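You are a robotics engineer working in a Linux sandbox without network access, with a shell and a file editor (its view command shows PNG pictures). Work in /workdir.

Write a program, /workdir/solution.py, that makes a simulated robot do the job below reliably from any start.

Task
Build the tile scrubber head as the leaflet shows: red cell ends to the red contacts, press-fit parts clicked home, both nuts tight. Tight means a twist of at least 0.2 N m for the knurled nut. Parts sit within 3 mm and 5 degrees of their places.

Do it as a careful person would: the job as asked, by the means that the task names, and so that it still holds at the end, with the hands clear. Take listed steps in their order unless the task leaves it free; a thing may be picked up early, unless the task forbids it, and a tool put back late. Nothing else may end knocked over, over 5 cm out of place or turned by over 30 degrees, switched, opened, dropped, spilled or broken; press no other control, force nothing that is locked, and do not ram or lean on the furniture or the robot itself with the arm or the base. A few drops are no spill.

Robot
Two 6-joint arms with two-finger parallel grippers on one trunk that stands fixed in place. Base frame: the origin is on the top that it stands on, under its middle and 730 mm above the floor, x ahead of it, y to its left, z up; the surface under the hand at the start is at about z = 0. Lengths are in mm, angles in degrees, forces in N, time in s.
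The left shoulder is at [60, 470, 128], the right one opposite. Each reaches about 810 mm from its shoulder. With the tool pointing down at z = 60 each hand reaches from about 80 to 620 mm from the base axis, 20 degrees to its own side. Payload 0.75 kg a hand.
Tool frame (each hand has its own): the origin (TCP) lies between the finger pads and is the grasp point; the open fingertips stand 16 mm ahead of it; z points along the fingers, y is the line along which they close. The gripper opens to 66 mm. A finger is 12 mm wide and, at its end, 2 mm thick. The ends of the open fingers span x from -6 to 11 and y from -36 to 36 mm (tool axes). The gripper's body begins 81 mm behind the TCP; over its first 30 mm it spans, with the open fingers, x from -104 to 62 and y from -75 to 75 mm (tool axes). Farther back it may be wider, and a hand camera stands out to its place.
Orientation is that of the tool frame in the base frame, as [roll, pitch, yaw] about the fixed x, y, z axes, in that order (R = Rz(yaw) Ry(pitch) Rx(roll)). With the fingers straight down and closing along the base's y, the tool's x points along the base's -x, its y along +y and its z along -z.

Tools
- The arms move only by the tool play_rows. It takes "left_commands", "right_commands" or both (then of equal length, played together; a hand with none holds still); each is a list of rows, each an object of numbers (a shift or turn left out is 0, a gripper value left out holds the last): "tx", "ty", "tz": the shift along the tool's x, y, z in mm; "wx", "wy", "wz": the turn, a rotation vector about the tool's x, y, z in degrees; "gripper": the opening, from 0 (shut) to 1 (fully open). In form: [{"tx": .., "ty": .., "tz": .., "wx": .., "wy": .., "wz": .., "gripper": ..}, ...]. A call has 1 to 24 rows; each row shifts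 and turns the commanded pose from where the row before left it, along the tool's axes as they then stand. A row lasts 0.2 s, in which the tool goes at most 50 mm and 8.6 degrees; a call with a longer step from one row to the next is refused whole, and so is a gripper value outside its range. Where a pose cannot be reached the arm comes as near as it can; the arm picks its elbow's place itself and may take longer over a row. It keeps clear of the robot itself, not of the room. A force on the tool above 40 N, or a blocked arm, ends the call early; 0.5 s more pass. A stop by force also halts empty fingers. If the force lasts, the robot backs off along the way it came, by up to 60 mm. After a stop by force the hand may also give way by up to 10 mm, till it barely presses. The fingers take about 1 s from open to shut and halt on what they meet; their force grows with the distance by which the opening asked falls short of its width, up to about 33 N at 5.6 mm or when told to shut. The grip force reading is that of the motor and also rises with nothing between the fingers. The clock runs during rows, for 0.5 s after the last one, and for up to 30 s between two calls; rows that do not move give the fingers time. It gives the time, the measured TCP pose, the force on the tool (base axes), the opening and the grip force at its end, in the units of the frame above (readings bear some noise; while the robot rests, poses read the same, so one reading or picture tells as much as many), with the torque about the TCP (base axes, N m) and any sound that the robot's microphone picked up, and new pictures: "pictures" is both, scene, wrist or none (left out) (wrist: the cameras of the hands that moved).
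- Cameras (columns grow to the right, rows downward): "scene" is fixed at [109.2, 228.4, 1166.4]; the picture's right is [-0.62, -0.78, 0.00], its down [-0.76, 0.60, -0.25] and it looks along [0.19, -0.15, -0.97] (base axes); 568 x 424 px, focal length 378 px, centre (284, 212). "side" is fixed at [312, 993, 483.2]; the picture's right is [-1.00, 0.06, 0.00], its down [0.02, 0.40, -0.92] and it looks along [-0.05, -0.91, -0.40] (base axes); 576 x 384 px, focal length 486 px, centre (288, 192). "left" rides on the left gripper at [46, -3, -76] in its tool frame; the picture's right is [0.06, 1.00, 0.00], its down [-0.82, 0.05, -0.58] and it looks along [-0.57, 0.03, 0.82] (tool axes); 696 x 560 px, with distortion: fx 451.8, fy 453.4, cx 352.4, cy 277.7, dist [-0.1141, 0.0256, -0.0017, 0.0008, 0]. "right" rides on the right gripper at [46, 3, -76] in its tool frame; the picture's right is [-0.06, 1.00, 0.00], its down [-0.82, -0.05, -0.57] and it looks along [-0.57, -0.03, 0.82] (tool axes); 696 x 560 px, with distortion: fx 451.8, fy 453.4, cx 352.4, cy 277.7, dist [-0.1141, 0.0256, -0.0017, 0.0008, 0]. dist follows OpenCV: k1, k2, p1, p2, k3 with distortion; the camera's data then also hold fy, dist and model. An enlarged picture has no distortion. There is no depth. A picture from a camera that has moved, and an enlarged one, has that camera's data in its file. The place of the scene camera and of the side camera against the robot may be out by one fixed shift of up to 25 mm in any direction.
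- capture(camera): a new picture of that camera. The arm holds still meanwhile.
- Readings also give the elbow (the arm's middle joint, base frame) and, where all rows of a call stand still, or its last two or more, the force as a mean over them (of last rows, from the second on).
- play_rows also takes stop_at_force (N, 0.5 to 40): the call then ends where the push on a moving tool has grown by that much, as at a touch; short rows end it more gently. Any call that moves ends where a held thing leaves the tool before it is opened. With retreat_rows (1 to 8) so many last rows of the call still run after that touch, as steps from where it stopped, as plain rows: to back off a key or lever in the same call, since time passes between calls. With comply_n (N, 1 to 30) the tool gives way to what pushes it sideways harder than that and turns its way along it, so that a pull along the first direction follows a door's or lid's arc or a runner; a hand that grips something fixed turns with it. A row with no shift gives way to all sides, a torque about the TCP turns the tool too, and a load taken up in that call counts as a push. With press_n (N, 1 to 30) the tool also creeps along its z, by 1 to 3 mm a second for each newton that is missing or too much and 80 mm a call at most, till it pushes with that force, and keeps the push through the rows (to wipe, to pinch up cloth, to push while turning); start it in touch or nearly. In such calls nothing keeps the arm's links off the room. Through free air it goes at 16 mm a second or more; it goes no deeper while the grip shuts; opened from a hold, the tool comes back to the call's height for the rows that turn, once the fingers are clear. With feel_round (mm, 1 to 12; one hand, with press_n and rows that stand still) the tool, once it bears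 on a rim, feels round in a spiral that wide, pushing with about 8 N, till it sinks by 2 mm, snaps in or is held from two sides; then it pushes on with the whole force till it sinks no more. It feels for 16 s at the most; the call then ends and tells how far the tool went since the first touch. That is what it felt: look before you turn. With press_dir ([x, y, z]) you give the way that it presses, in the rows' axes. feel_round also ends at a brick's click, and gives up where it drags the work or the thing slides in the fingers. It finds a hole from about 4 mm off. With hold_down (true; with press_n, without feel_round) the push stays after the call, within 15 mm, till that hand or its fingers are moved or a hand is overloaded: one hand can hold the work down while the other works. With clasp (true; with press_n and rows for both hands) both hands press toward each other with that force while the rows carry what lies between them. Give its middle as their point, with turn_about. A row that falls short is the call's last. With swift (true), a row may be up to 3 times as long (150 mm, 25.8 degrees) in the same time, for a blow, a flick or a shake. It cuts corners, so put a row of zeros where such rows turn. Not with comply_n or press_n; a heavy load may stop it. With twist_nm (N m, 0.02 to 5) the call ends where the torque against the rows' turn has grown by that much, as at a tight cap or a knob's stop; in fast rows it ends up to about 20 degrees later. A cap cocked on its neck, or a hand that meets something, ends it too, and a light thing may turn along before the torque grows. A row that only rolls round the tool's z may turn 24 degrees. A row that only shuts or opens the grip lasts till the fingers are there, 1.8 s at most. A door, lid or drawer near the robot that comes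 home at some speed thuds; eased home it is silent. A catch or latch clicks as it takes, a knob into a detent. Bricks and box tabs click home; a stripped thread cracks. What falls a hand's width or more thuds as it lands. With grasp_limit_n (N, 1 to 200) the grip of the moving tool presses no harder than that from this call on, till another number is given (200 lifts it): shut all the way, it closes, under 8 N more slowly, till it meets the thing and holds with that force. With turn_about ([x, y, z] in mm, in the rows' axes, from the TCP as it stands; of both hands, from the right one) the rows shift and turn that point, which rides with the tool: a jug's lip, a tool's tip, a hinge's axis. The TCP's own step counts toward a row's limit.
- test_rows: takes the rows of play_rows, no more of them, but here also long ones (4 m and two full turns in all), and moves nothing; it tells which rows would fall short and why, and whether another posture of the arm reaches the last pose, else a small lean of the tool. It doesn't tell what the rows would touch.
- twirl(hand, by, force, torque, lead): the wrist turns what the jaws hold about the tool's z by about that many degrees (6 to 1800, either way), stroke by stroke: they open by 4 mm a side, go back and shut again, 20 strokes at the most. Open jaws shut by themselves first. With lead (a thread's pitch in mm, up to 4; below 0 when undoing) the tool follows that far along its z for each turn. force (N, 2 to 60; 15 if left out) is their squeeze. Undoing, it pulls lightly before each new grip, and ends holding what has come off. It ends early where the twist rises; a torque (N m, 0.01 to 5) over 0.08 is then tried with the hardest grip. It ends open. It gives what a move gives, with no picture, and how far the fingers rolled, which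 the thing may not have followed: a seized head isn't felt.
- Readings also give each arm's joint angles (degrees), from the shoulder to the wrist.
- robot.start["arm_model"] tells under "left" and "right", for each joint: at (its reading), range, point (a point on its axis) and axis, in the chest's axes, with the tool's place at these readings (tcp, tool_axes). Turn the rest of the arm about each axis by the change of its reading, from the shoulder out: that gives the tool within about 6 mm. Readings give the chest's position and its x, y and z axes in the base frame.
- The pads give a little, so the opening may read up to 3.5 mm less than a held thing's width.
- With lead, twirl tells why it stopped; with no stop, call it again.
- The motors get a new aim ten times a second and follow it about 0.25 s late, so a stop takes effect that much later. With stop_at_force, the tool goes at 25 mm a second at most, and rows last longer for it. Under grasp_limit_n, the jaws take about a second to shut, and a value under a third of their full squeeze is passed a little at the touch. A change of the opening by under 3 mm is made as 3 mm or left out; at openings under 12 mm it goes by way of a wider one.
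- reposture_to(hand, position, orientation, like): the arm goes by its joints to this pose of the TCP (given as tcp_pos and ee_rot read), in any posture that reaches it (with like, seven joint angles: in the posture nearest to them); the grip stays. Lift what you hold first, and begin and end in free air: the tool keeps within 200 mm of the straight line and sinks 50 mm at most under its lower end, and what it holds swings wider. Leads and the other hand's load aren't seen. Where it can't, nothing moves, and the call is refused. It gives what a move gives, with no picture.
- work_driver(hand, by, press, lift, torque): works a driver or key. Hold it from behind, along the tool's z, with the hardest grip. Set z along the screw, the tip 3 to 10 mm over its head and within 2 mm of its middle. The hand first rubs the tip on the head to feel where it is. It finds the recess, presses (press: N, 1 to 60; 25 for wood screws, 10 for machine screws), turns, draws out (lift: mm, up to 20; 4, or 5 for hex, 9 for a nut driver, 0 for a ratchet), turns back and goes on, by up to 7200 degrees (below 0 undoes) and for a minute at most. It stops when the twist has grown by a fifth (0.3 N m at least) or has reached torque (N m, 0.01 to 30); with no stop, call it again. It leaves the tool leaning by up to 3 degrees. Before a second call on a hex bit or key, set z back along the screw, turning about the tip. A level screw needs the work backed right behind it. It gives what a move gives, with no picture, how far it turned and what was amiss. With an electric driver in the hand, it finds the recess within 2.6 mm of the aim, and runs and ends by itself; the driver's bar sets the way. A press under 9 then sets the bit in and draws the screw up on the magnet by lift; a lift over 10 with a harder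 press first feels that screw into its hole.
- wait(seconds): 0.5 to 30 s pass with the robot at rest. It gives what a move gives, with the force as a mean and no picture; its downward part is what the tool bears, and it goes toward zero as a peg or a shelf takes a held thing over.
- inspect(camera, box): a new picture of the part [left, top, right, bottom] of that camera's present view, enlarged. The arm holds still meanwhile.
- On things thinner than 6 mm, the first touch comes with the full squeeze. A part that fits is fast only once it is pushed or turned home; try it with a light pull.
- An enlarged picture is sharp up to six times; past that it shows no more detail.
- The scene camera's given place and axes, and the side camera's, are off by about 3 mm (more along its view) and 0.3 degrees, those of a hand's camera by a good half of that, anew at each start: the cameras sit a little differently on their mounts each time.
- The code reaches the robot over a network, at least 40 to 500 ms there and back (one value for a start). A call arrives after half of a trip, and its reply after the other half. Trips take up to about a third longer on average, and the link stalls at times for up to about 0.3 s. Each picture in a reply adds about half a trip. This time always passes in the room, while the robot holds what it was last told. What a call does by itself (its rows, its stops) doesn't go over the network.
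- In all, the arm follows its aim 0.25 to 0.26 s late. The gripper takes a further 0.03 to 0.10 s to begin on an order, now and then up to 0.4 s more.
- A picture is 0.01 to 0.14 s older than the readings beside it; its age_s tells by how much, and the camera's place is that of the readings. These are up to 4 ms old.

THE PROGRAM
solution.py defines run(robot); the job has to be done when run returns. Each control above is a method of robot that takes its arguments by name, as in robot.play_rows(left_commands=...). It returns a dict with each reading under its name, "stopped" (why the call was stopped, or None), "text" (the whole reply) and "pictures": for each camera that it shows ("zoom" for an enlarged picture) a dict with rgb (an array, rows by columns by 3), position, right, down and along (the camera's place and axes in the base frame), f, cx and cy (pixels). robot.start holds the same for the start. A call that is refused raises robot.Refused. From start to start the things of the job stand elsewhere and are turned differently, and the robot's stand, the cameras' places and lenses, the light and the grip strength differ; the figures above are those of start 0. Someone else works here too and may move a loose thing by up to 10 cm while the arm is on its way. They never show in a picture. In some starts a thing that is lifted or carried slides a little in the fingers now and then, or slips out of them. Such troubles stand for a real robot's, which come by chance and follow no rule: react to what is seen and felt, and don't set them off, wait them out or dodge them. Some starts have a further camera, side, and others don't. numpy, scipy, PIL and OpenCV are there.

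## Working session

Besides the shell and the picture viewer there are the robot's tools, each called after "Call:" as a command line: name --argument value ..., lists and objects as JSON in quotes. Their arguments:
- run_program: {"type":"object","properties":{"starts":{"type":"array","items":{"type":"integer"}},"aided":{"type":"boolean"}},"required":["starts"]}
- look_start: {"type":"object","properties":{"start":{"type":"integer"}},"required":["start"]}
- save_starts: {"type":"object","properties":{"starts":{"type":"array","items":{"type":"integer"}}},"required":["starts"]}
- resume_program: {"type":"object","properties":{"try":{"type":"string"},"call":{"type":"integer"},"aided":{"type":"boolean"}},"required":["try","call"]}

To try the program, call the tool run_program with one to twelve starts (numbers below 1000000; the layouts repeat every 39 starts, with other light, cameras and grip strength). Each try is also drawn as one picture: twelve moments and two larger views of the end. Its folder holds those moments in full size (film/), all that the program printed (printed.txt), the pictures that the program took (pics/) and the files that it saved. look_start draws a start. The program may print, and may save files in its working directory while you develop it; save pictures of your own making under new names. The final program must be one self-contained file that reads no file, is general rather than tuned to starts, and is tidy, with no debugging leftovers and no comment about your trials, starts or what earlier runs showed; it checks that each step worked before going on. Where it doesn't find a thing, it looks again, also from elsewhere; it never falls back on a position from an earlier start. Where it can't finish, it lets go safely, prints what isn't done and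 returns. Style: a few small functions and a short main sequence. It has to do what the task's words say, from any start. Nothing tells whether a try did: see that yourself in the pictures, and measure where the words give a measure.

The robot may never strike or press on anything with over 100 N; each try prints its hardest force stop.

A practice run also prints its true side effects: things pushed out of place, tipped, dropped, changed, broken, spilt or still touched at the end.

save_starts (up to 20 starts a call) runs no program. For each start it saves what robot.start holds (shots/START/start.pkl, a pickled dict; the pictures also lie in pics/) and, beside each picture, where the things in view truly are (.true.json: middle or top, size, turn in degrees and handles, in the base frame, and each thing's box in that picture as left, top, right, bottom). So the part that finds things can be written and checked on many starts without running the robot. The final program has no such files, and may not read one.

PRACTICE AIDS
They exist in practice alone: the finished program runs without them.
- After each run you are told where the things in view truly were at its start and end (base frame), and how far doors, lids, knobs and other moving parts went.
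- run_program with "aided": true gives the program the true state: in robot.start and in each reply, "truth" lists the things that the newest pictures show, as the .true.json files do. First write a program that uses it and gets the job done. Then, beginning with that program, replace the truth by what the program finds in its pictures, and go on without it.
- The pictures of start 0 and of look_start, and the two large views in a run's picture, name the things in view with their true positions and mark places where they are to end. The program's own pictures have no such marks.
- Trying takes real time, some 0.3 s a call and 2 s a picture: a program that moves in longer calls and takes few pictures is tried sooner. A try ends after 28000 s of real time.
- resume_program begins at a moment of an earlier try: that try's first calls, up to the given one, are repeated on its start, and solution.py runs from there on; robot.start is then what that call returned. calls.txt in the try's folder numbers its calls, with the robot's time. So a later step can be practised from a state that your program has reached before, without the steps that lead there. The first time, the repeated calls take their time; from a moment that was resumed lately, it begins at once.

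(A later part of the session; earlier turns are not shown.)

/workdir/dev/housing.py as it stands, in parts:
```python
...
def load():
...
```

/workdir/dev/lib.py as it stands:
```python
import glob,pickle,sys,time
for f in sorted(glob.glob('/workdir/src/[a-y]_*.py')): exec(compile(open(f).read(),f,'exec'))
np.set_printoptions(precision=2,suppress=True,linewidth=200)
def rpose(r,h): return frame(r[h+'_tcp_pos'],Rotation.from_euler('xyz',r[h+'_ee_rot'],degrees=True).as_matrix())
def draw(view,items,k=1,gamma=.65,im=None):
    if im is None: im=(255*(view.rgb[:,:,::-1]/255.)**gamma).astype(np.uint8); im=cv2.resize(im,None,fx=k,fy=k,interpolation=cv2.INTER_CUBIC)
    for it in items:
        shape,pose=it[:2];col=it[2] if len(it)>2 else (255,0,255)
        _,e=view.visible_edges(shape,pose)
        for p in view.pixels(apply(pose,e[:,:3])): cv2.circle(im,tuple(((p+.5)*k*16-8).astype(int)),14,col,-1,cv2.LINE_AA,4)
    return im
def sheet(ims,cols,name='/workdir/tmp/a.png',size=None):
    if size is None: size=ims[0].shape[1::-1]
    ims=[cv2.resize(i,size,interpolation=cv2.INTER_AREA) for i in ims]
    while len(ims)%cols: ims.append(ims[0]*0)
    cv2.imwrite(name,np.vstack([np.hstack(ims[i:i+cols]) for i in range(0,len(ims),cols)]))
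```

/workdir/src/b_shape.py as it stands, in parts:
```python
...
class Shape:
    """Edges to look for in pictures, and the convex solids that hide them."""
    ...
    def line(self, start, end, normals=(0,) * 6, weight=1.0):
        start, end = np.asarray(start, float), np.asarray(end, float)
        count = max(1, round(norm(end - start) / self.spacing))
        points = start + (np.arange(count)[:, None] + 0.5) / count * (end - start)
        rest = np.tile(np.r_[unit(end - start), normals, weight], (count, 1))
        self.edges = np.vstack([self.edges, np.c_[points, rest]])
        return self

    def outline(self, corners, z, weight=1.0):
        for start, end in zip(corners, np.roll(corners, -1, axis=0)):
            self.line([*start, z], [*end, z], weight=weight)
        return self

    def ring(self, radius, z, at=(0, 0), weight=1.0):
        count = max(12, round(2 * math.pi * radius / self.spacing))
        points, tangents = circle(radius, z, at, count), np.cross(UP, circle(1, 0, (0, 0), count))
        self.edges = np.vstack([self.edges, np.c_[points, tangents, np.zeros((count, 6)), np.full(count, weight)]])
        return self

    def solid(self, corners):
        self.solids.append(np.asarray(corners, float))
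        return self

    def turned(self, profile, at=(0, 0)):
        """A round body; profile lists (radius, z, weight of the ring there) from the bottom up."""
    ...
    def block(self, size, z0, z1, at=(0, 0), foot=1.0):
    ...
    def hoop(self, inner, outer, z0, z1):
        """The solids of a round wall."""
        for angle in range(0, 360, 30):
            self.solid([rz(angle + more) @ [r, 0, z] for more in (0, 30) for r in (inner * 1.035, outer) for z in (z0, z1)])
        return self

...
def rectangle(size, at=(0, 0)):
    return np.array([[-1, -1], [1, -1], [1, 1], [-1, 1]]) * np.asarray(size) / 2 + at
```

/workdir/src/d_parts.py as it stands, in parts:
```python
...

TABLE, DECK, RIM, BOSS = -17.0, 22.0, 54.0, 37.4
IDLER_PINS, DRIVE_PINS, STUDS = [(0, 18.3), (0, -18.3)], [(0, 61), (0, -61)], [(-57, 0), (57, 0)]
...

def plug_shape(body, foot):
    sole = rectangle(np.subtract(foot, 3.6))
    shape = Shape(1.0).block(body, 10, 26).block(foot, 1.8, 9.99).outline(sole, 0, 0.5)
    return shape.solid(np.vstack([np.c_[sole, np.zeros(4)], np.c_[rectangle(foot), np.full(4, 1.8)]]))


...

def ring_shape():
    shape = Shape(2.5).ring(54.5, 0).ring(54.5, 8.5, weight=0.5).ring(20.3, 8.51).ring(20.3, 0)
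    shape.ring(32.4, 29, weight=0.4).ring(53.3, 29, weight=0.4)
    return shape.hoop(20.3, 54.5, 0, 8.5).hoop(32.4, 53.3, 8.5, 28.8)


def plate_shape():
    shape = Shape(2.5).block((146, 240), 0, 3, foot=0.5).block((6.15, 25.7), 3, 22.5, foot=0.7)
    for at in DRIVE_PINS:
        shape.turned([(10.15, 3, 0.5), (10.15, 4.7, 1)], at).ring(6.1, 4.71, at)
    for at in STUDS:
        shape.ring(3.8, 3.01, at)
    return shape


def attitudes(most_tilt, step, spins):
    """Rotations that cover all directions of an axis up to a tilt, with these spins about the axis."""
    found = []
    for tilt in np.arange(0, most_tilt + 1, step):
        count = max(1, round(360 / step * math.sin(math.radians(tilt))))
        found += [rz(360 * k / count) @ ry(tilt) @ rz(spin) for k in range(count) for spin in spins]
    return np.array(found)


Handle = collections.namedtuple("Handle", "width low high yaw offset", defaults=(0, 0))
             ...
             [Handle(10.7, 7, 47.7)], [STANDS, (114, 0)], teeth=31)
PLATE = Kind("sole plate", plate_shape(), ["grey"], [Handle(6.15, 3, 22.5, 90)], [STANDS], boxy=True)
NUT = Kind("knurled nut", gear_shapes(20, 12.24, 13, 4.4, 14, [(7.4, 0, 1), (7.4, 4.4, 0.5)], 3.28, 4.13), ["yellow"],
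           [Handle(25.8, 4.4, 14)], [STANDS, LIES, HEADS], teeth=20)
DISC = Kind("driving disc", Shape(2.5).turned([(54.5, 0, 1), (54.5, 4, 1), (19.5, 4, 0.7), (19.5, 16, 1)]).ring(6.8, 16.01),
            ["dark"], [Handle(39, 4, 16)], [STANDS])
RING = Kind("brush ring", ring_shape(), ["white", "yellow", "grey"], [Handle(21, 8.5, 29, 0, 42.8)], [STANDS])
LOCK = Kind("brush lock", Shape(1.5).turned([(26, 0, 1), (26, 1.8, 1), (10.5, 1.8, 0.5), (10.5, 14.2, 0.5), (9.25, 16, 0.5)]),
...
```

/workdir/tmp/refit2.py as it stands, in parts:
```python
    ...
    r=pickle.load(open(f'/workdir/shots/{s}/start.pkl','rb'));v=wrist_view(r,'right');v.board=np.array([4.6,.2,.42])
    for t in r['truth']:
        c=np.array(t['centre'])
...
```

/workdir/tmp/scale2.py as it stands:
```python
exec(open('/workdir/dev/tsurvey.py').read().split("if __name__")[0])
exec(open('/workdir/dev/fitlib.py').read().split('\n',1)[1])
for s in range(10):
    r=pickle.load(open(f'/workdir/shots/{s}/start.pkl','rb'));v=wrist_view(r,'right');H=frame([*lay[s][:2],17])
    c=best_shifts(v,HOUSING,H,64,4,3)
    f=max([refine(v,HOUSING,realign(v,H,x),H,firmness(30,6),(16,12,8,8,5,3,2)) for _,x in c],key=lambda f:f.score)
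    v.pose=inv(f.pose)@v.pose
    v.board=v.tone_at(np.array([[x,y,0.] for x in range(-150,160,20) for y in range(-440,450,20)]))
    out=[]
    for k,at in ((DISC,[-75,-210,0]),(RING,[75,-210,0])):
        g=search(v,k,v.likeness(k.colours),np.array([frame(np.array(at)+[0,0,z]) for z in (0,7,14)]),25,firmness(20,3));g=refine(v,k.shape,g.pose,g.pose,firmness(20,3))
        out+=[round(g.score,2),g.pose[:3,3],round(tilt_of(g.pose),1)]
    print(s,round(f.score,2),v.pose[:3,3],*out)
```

View /workdir/tmp/a.png

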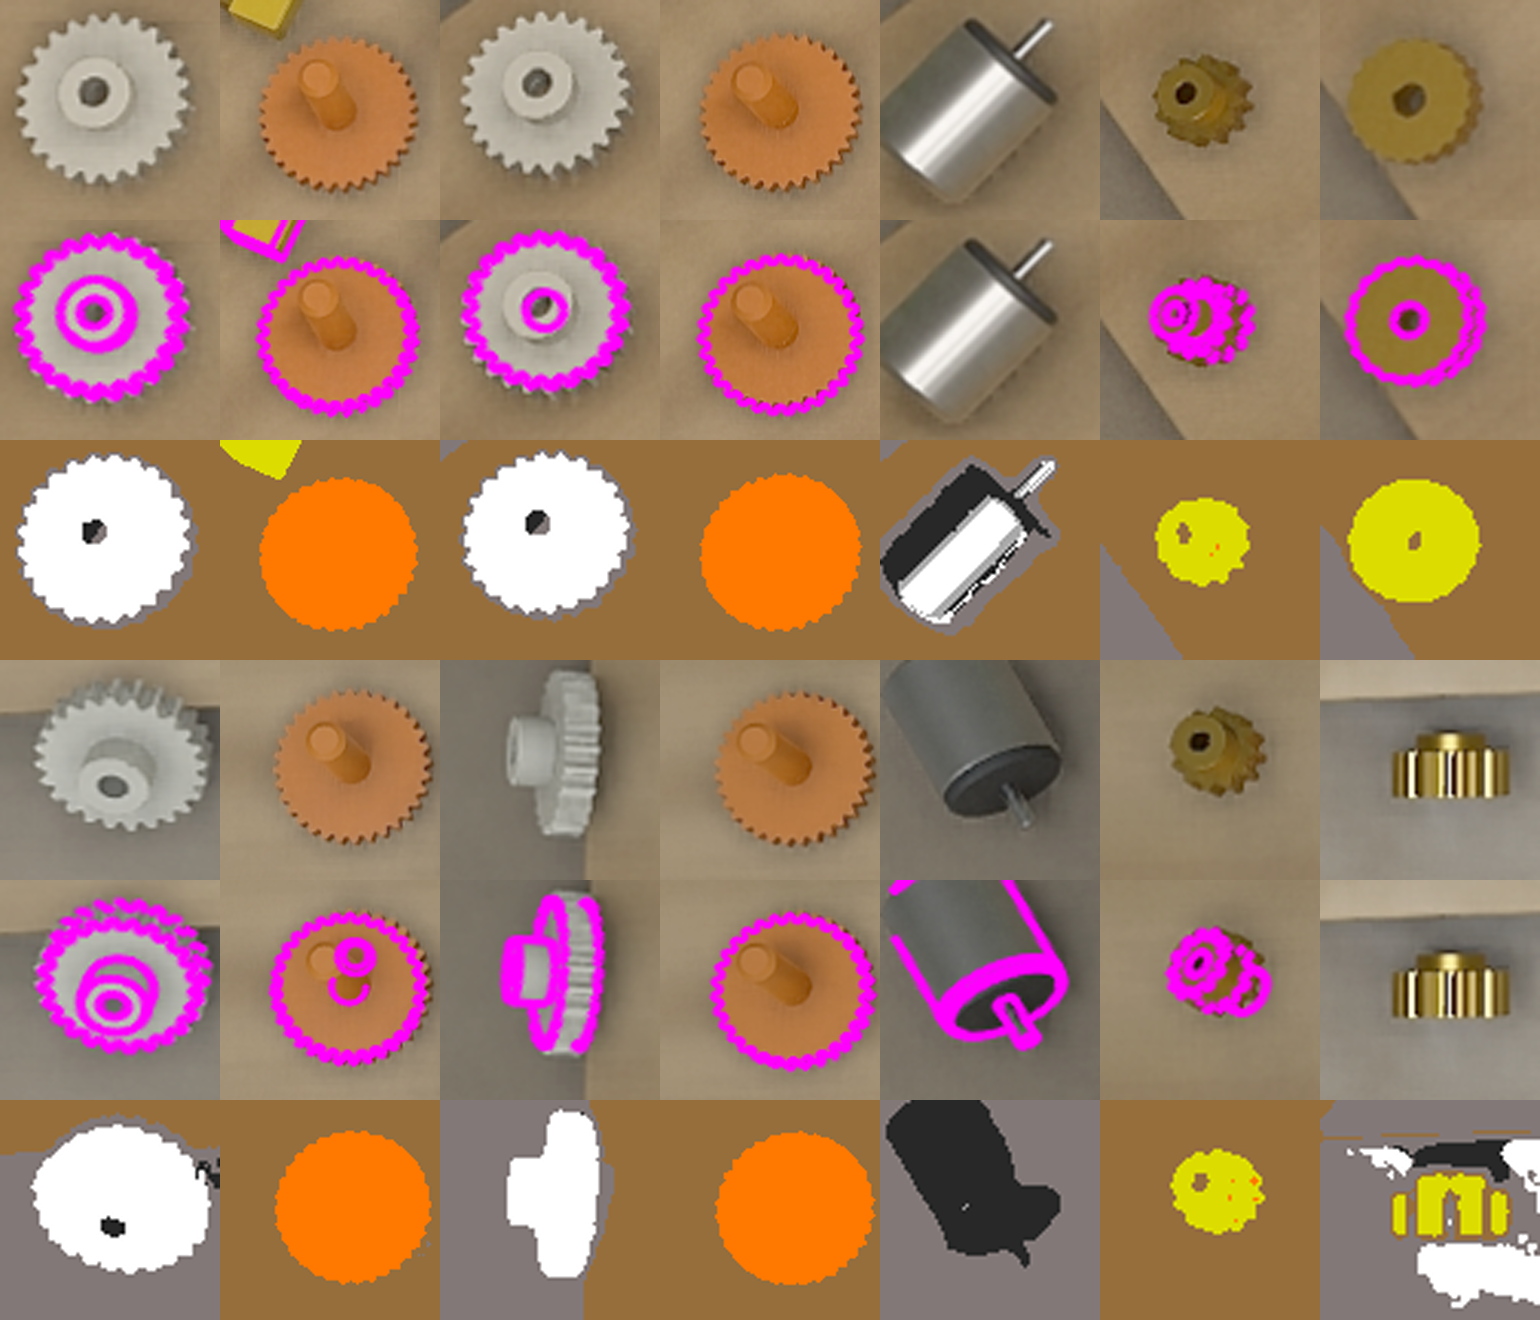

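```bash
cd /workdir; python3 - <<'E'
s=open('src/d_parts.py').read()
i=s.index("TABLE, DECK");j=s.index("def plug_shape")
s=s[:i]+'''TABLE, DECK = -17.0, 24.0
RIM, BOSS = DECK + 31.45, DECK + 15.1
IDLER_PINS, DRIVE_PINS, STUDS = [(0, 18), (0, -18)], [(0, 60), (0, -60)], [(-56, 0), (56, 0)]
CRADLES, WELL, FUSE_SOCKET, MODULE_SOCKET = [(-43, 55), (-43, -55)], (26.75, 18), (44, 78.05), (44, -55)


def box(x, y, z):
    return list(itertools.product(x, y, z))


def housing_shape():
    shape, inside = Shape(2.5), rectangle((137.8, 231.9))
    shape.outline(inside, RIM).outline(inside, DECK).ring(14.1, DECK, WELL)
    shape.solid(box((-69, 69), (-116, 116), (0, DECK))).solid(box((73, 105), (-13, 13), (14, 44)))
    for k in (-1, 1):
        shape.line([k * 72.8, -110, RIM], [k * 72.8, 110, RIM]).line([-64, k * 119.8, RIM], [64, k * 119.8, RIM])
        shape.solid(box((k * 68.9, k * 72.8), (-119.8, 119.8), (0, RIM)))
        shape.solid(box((-72.8, 72.8), (k * 115.95, k * 119.8), (0, RIM)))
    for at in IDLER_PINS + DRIVE_PINS:
        shape.turned([(6.26, DECK, 1), (6.26, BOSS, 1), (2.88, BOSS, 1), (2.88, BOSS + 11.8, 0), (1.84, BOSS + 13, 1)], at)
    for at in STUDS:
        shape.turned([(6.95, DECK, 1), (6.95, RIM + 0.4, 1), (3.1, RIM + 0.4, 1), (3.1, RIM + 16.1, 0), (2, RIM + 17.3, 1)], at)
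    for x, y in CRADLES:
        shape.block((10.55, 50.9), DECK, DECK + 2.4, (x, y), foot=0)
        for k in (-1, 1):
            shape.block((15.6, 3.75), DECK, DECK + 16.6, (x, y + k * 35.2))
            for across in (-10.9, 10.9):
                shape.block((2.7, 5.5), DECK, DECK + 12.95, (x + across, y + k * 24))
    for at, outer, inner in ((FUSE_SOCKET, (17.75, 23.7), (10.4, 16.75)), (MODULE_SOCKET, (25.7, 37.7), (18.45, 30.8))):
        shape.block(outer, DECK, DECK + 9.25, at).outline(rectangle(inner, at), DECK + 9.25)
    return shape


'''+s[j:]
open('src/d_parts.py','w').write(s)
E
sed -i "s/for t in r\['truth'\]:/for t in scene(s)[1]:/" tmp/refit2.py; python3 tmp/scale2.py; python3 tmp/refit2.py
```

```text
0 0.75 [-126.86 -157.26  303.87] 0.77 [ -69.87 -214.99   -2.46] 0.6 0.64 [  81.1  -215.06   -1.19] 1.5
1 0.72 [-144.26 -144.1   364.86] 0.77 [ -42.22 -215.94   -4.69] 0.7 0.64 [  81.33 -215.16   -2.46] 1.3
2 0.75 [-114.76 -140.59  297.19] 0.75 [ -69.94 -215.19   -2.19] 0.9 0.61 [  81.2  -215.93   -1.61] 1.9
3 0.75 [-152.86 -196.2   348.53] 0.78 [ -69.64 -214.73   -3.14] 0.4 0.65 [  80.92 -214.76   -1.52] 1.0
4 0.75 [-123.11 -148.35  325.59] 0.77 [ -69.81 -214.85   -2.72] 0.5 0.65 [  81.27 -215.31   -2.01] 1.7
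5 0.73 [-138.6  -200.32  334.05] 0.74 [ -69.51 -214.69   -3.17] 0.5 0.62 [  81.2  -214.58   -1.59] 1.1
6 0.72 [-151.26 -210.32  361.52] 0.76 [ -69.71 -214.73   -3.14] 0.4 0.62 [  80.67 -215.03   -0.96] 1.0
7 0.73 [-134.02 -138.75  356.42] 0.75 [ -69.71 -214.97   -3.18] 0.7 0.62 [  80.96 -215.19   -1.58] 1.4
8 0.7 [-141.96 -190.3   330.65] 0.75 [ -69.71 -215.04   -2.5 ] 0.5 0.63 [  81.02 -215.09   -0.78] 1.5
9 0.72 [-126.17 -161.69  301.62] 0.73 [ -69.97 -215.17   -1.88] 0.7 0.63 [  81.   -215.72   -0.38] 1.8
sole plate 10
reach 3 score 0.659 max step 1.47
reach 3 score 0.783 max step 1.13
reach 2 score 0.789 max step 0.12
reach 2 score 0.789 max step 0.11
{'w': 145.97, 'l': 240, 'z': 0.06, 'tw': 6.64, 'tl': 25.36, 'h': 22.8, 'br': 11.89, 'bh': 2.03, 'by': 60.04, 'bi': 6.86, 'hr': 4.12, 'hx': 56.08}
brush ring 32
reach 3 score 0.633 max step 0.51
reach 3 score 0.661 max step 0.12
reach 2 score 0.659 max step 0.03
reach 2 score 0.658 max step 0.01
{'r': 54.4, 'z': 8.49, 'hole': 20.57, 'inner': 31.92, 'outer': 53.91}
driving disc 28
reach 3 score 0.769 max step 1.86
reach 3 score 0.781 max step 1.43
reach 2 score 0.814 max step 0.54
reach 2 score 0.818 max step 0.06
{'r': 54.3, 'z': 0.05, 'k': 19.4, 'h': 13.09, 'bore': 6.66}
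```

View /workdir/tmp/a.png

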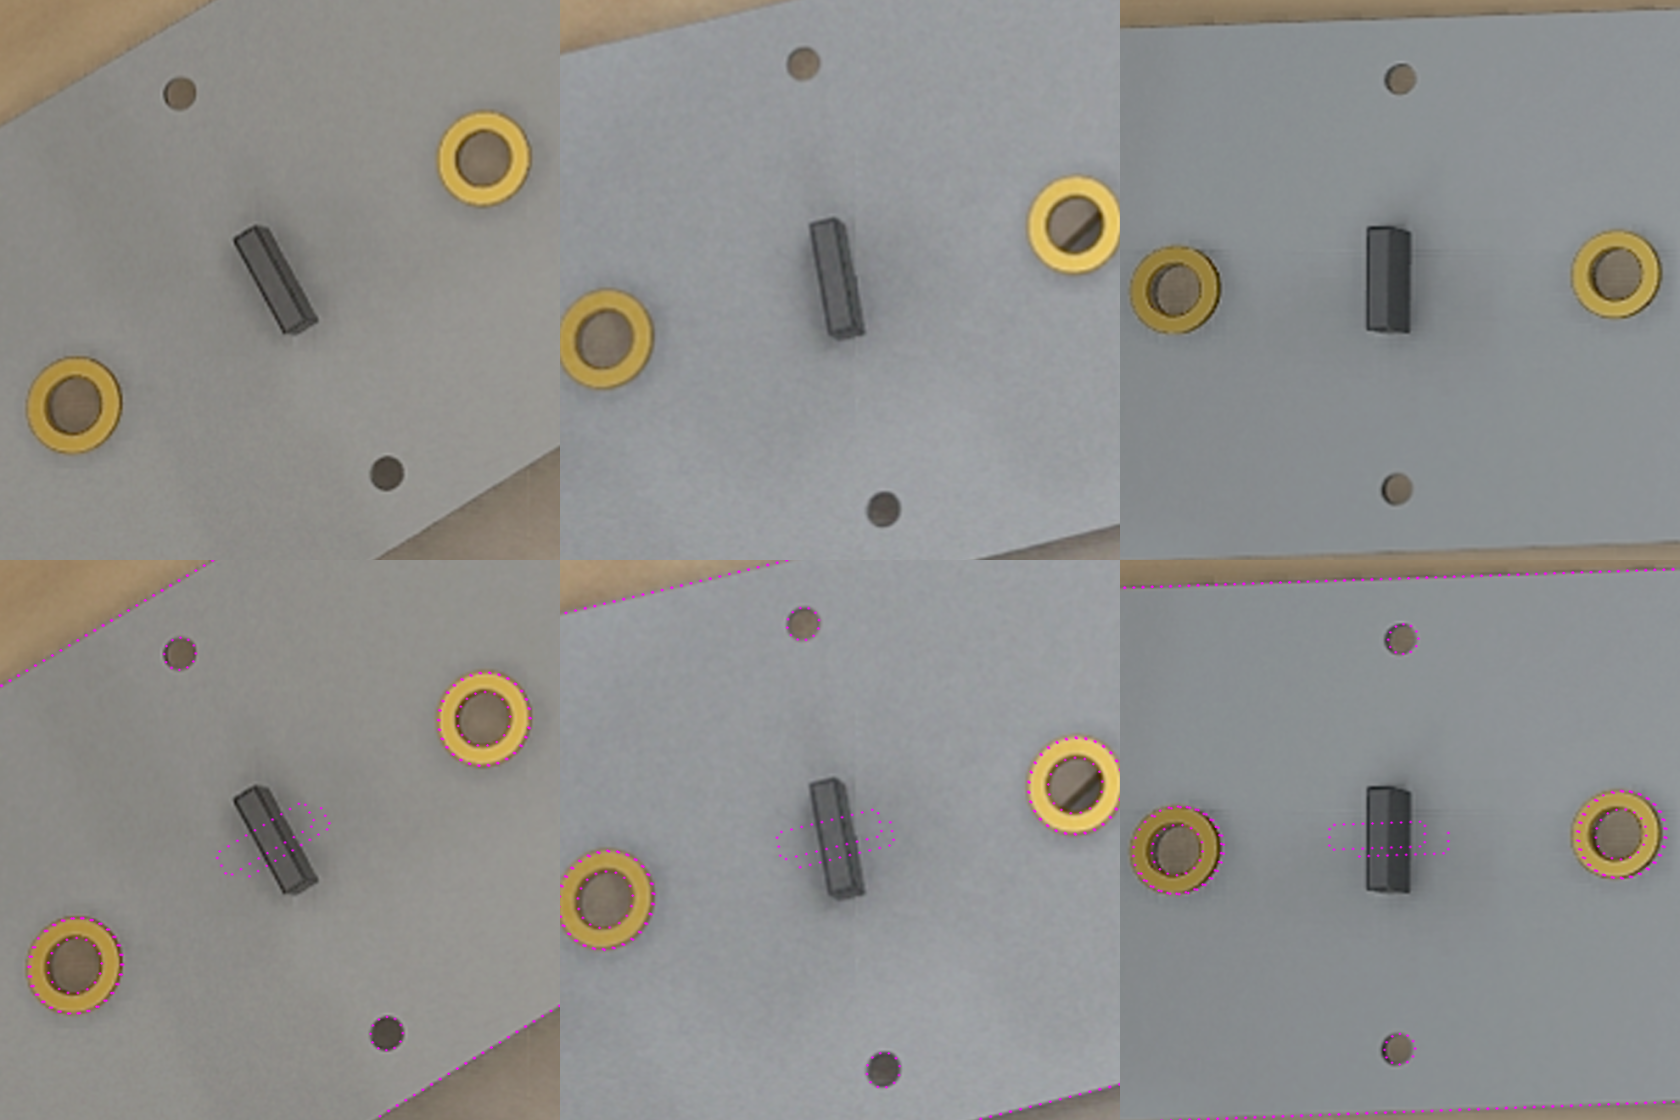

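```bash
cd /workdir; python3 - <<'E'
s=open('src/d_parts.py').read()
i=s.index("def ring_shape");j=s.index("def attitudes")
s=s[:i]+'''def ring_shape():
    shape = Shape(2.5).ring(54.4, 0).ring(54.4, 8.5, weight=0.5).ring(20.55, 8.51).ring(20.55, 0)
    shape.ring(31.9, 29, weight=0.4).ring(53.9, 29, weight=0.4)
    return shape.hoop(20.55, 54.4, 0, 8.5).hoop(32.2, 53.6, 8.5, 28.8)


def plate_shape():
    shape = Shape(2.5).block((146, 240), 0, 3, foot=0.3).block((26, 6), 3, 23, foot=0.7)
    for at in DRIVE_PINS:
        shape.turned([(11.9, 3, 0.5), (11.9, 5, 1)], at).ring(6.86, 5.01, at)
    for at in STUDS:
        shape.ring(4.1, 3.01, at)
    return shape


'''+s[j:]
s=s.replace("Handle(6.15, 3, 22.5, 90)","Handle(6, 3, 23)")
s=s.replace("[(54.5, 0, 1), (54.5, 4, 1), (19.5, 4, 0.7), (19.5, 16, 1)]).ring(6.8, 16.01)","[(54.3, 0, 0.5), (54.3, 3, 1), (19.4, 3, 0.7), (19.4, 16, 1)]).ring(6.66, 16.01)")
s=s.replace("Handle(39, 4, 16)","Handle(38.8, 3, 16)").replace("Handle(21, 8.5, 29, 0, 42.8)","Handle(22, 8.5, 29, 0, 42.9)")
open('src/d_parts.py','w').write(s)
E
python3 tmp/scale2.py | cut -c1-120;  python3 tmp/scale.py
```

```text
0 0.75 [-126.86 -157.26  303.87] 0.78 [ -70.08 -214.75   -0.56] 1.1 0.66 [  81.86 -215.29   -2.66] 1.9
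1 0.72 [-144.26 -144.1   364.86] 0.77 [ -42.65 -215.64   -2.56] 1.3 0.68 [  82.41 -215.39   -4.34] 1.9
2 0.75 [-114.76 -140.59  297.19] 0.74 [ -70.12 -214.87   -0.34] 1.4 0.65 [  81.54 -215.94   -2.34] 1.9
3 0.75 [-152.86 -196.2   348.53] 0.79 [ -69.95 -214.66   -1.15] 1.0 0.68 [  81.78 -214.82   -3.08] 1.5
4 0.75 [-123.11 -148.35  325.59] 0.77 [ -70.03 -214.6    -0.81] 1.1 0.69 [  81.74 -215.39   -3.  ] 2.0
5 0.73 [-138.6  -200.32  334.05] 0.75 [ -69.77 -214.62   -1.2 ] 0.9 0.64 [  81.84 -214.71   -2.76] 1.7
6 0.72 [-151.26 -210.32  361.52] 0.76 [ -70.02 -214.73   -1.12] 0.9 0.66 [  82.03 -214.92   -3.18] 1.7
7 0.73 [-134.02 -138.75  356.42] 0.75 [ -69.96 -214.66   -1.14] 1.2 0.65 [  81.72 -215.39   -3.19] 1.8
8 0.7 [-141.96 -190.3   330.65] 0.76 [ -69.96 -214.94   -0.56] 0.9 0.66 [  81.85 -215.17   -2.3 ] 1.8
9 0.72 [-126.17 -161.69  301.62] 0.73 [ -70.2  -214.95   -0.  ] 1.1 0.66 [  81.79 -215.99   -1.89] 2.2
0 rms 0.47 cam [-6.56  1.36  2.95  0.19 -0.07  0.03] [-4.96  5.18  2.47] [-133.83  377.29    1.37] [ -75.52 -208.65    2.69] [ 113.79 -366.89   -1.71]
1 rms 0.46 cam [-5.65 -0.1   4.08  0.24 -0.01  0.07] [-5.01  4.93  2.62] [-134.4   375.88    4.28] [-157.73 -398.21   -0.13] [  75.66 -210.88   -0.87]
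2 rms 0.48 cam [-5.62  4.68  3.04 -0.01 -0.03 -0.05] [-5.03  4.22  3.27] [-64.57 310.39   0.38] [ -75.14 -354.01    2.33] [  85.65 -437.59    1.72]
3 rms 1.14 cam [10.58  6.05  8.95  0.02  0.81 -0.09] [-5.26  5.92  4.32] [-153.12  328.59    1.79] [ -53.67 -354.85    5.51] [ 107.11 -349.79   -1.11]
4 rms 0.47 cam [-12.72   5.19  -0.5   -0.01  -0.4   -0.04] [-4.6   4.91  1.57] [-140.99  338.1     1.99] [-123.4  -395.28    2.23] [  74.13 -209.81    4.65]
5 rms 0.47 cam [-4.13 -3.81  2.24  0.44  0.04  0.07] [-4.72  4.68  1.6 ] [-86.86 320.05   1.65] [ -93.03 -395.71    0.01] [ 107.96 -355.46   -5.15]
6 rms 0.49 cam [-4.24 -4.1   4.17  0.43  0.05  0.09] [-5.1   5.07  3.03] [-154.69  327.5     1.08] [-160.5  -389.38    3.45] [ 128.82 -365.84   -1.41]
7 rms 0.45 cam [-8.75  3.86  1.23  0.05 -0.19 -0.02] [-5.13  4.69  2.44] [-147.02  366.93    1.82] [-139.75 -389.19    4.09] [ 129.91 -362.86    1.34]
8 rms 0.44 cam [-5.58 -0.25  4.78  0.22  0.    0.04] [-5.08  5.17  2.71] [-131.2   325.15    3.29] [ -76.1  -208.3     3.33] [  74.85 -209.82    1.46]
9 rms 0.46 cam [-5.64  3.14  2.62  0.09 -0.04  0.01] [-4.85  5.    2.41] [-76.92 346.17   2.38] [-136.48 -374.76    2.14] [  81.86 -444.07   -1.91]
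```

```bash
cd /workdir; sed -i 's/TABLE, DECK = -17.0, 24.0/TABLE, DECK = -17.0, 25.0/' src/d_parts.py; sed -n 20,55p dev/exp1.py | cut -c1-220; cat > tmp/k.py <<'E'
exec(open('/workdir/dev/lib.py').read())
for s in (0,8,9,18):
    try: L=pickle.load(open(f'/workdir/runs/007_start{s}/log.pkl','rb'))
    except Exception as e: print(e);continue
    print(s,len(L),type(L[0]),[k for k in L[0]] if isinstance(L[0],dict) else '')
    break
E
python3 tmp/k.py
```

```text
        LOG.append(dict(tag=tag,h=s.hand,q0=q0,a0=a0,q=s.q,aim=s.aim,r={k:v for k,v in s.r.items() if k!='pictures'}))
    def follow(s,path,tag,share=.8,still=0,**k):
        lag=s.aim-s.q;q=s.q;aims=[]
        for i,p in enumerate(path):
            d=np.where(np.abs(p-q)>.015,np.sign(p-q),0)
            new=np.where(d!=0,d*np.maximum(d*lag,share*s.slack),lag)
            if np.abs(new-lag).max()>.1: aims.append(q+new)
            lag=new;q=p;aims.append(q+lag)
        s.play(aims+[aims[-1]]*still,tag,**k);LOG[-1]['goal']=path[-1]
    def go(s,T,tag,step=30,**k):
        g=gap(s.pose,T);n=int(1.5*max(norm(g[:3])/step,norm(g[3:])/8))+1;t=(np.arange(n)+1)/n;t=t*t*(3-2*t)
        s.follow([inverse(s.hand,nudged(s.pose,g*x)) for x in t],tag,**k)
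def mk(h,p,tilt=0,spin=0,az=0):
    d=np.array(p)-shoulder(h);return frame(p,rz(math.degrees(math.atan2(d[1],d[0]))+az)@ry(180-tilt)@rz(spin))
def run(robot):
    rng=np.random.default_rng(1)
    A={h:Arm(robot,h) for h in SIDE}
    for h,a in A.items(): a.go(mk(h,[20,-SIDE[h]*205,240],0,-SIDE[h]*90),'park',45)
    pic=robot.capture(camera='scene')
    for h,a in A.items():
        sg=-SIDE[h]
        a.go(mk(h,[190,sg*100,200],0),'via',45,grip=0)
        for az in (0,45):
            for k in range(3):
                T=mk(h,[185+rng.uniform(-8,8),-sg*110+rng.uniform(-8,8),80+rng.uniform(-8,8)],28+rng.uniform(-2,2),0,az*sg)
                a.go(T,'far',45 if k==0 else 10)
                for i in range(4): a.go(T,'settle')
                a.follow([a.q],'rest',still=1)
            T[2,3]=30;a.go(T,'down',10);a.go(T,'settle')
            q1=inverse(h,shifted(T,[0,0,-10]));dq=q1-inverse(h,T)
            for i in range(9):
                a.play([a.aim+dq/2,a.aim+dq,a.aim+dq,a.aim+dq,a.aim+dq],'press')
                if a.r['stopped'] or abs(a.r[h+'_mean force'][2])>27: break
            T[2,3]=80;a.play([a.q],'unload');a.go(T,'up',20)
        a.go(mk(h,[190,sg*100,200],0),'via',45);a.go(mk(h,[20,sg*205,240],0,sg*90),'park',45)
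    pickle.dump(LOG,open('log.pkl','wb'))
0 116 <class 'dict'> ['tag', 'h', 'q0', 'a0', 'q', 'aim', 'r', 'goal']
```

```bash
cd /workdir; ls; wc -l src/*.py dev/*.py; ls runs
```

```text
dev
pics
runs
shots
solution.py
src
start0
tmp
  120 src/a_geom.py
  139 src/b_shape.py
  206 src/c_view.py
  130 src/d_parts.py
  137 src/e_find.py
   33 dev/base0.py
   57 dev/base1.py
   38 dev/colours.py
   55 dev/exp1.py
   56 dev/exp2.py
   37 dev/exp3.py
   37 dev/fitlib.py
   38 dev/housing.py
   16 dev/lib.py
   87 dev/parts.py
   29 dev/tsurvey.py
 1215 total
002_start1
003_start2
004_start0
005_start0
005_start1
005_start2
006_start0
006_start1
006_start2
006_start3
006_start4
006_start7
006_start9
007_start0
007_start18
007_start8
007_start9
008_start0
008_start9
009_start0
009_start9
010_start0
010_start1
010_start2
010_start3
010_start4
010_start5
010_start6
010_start7
010_start8
010_start9
```

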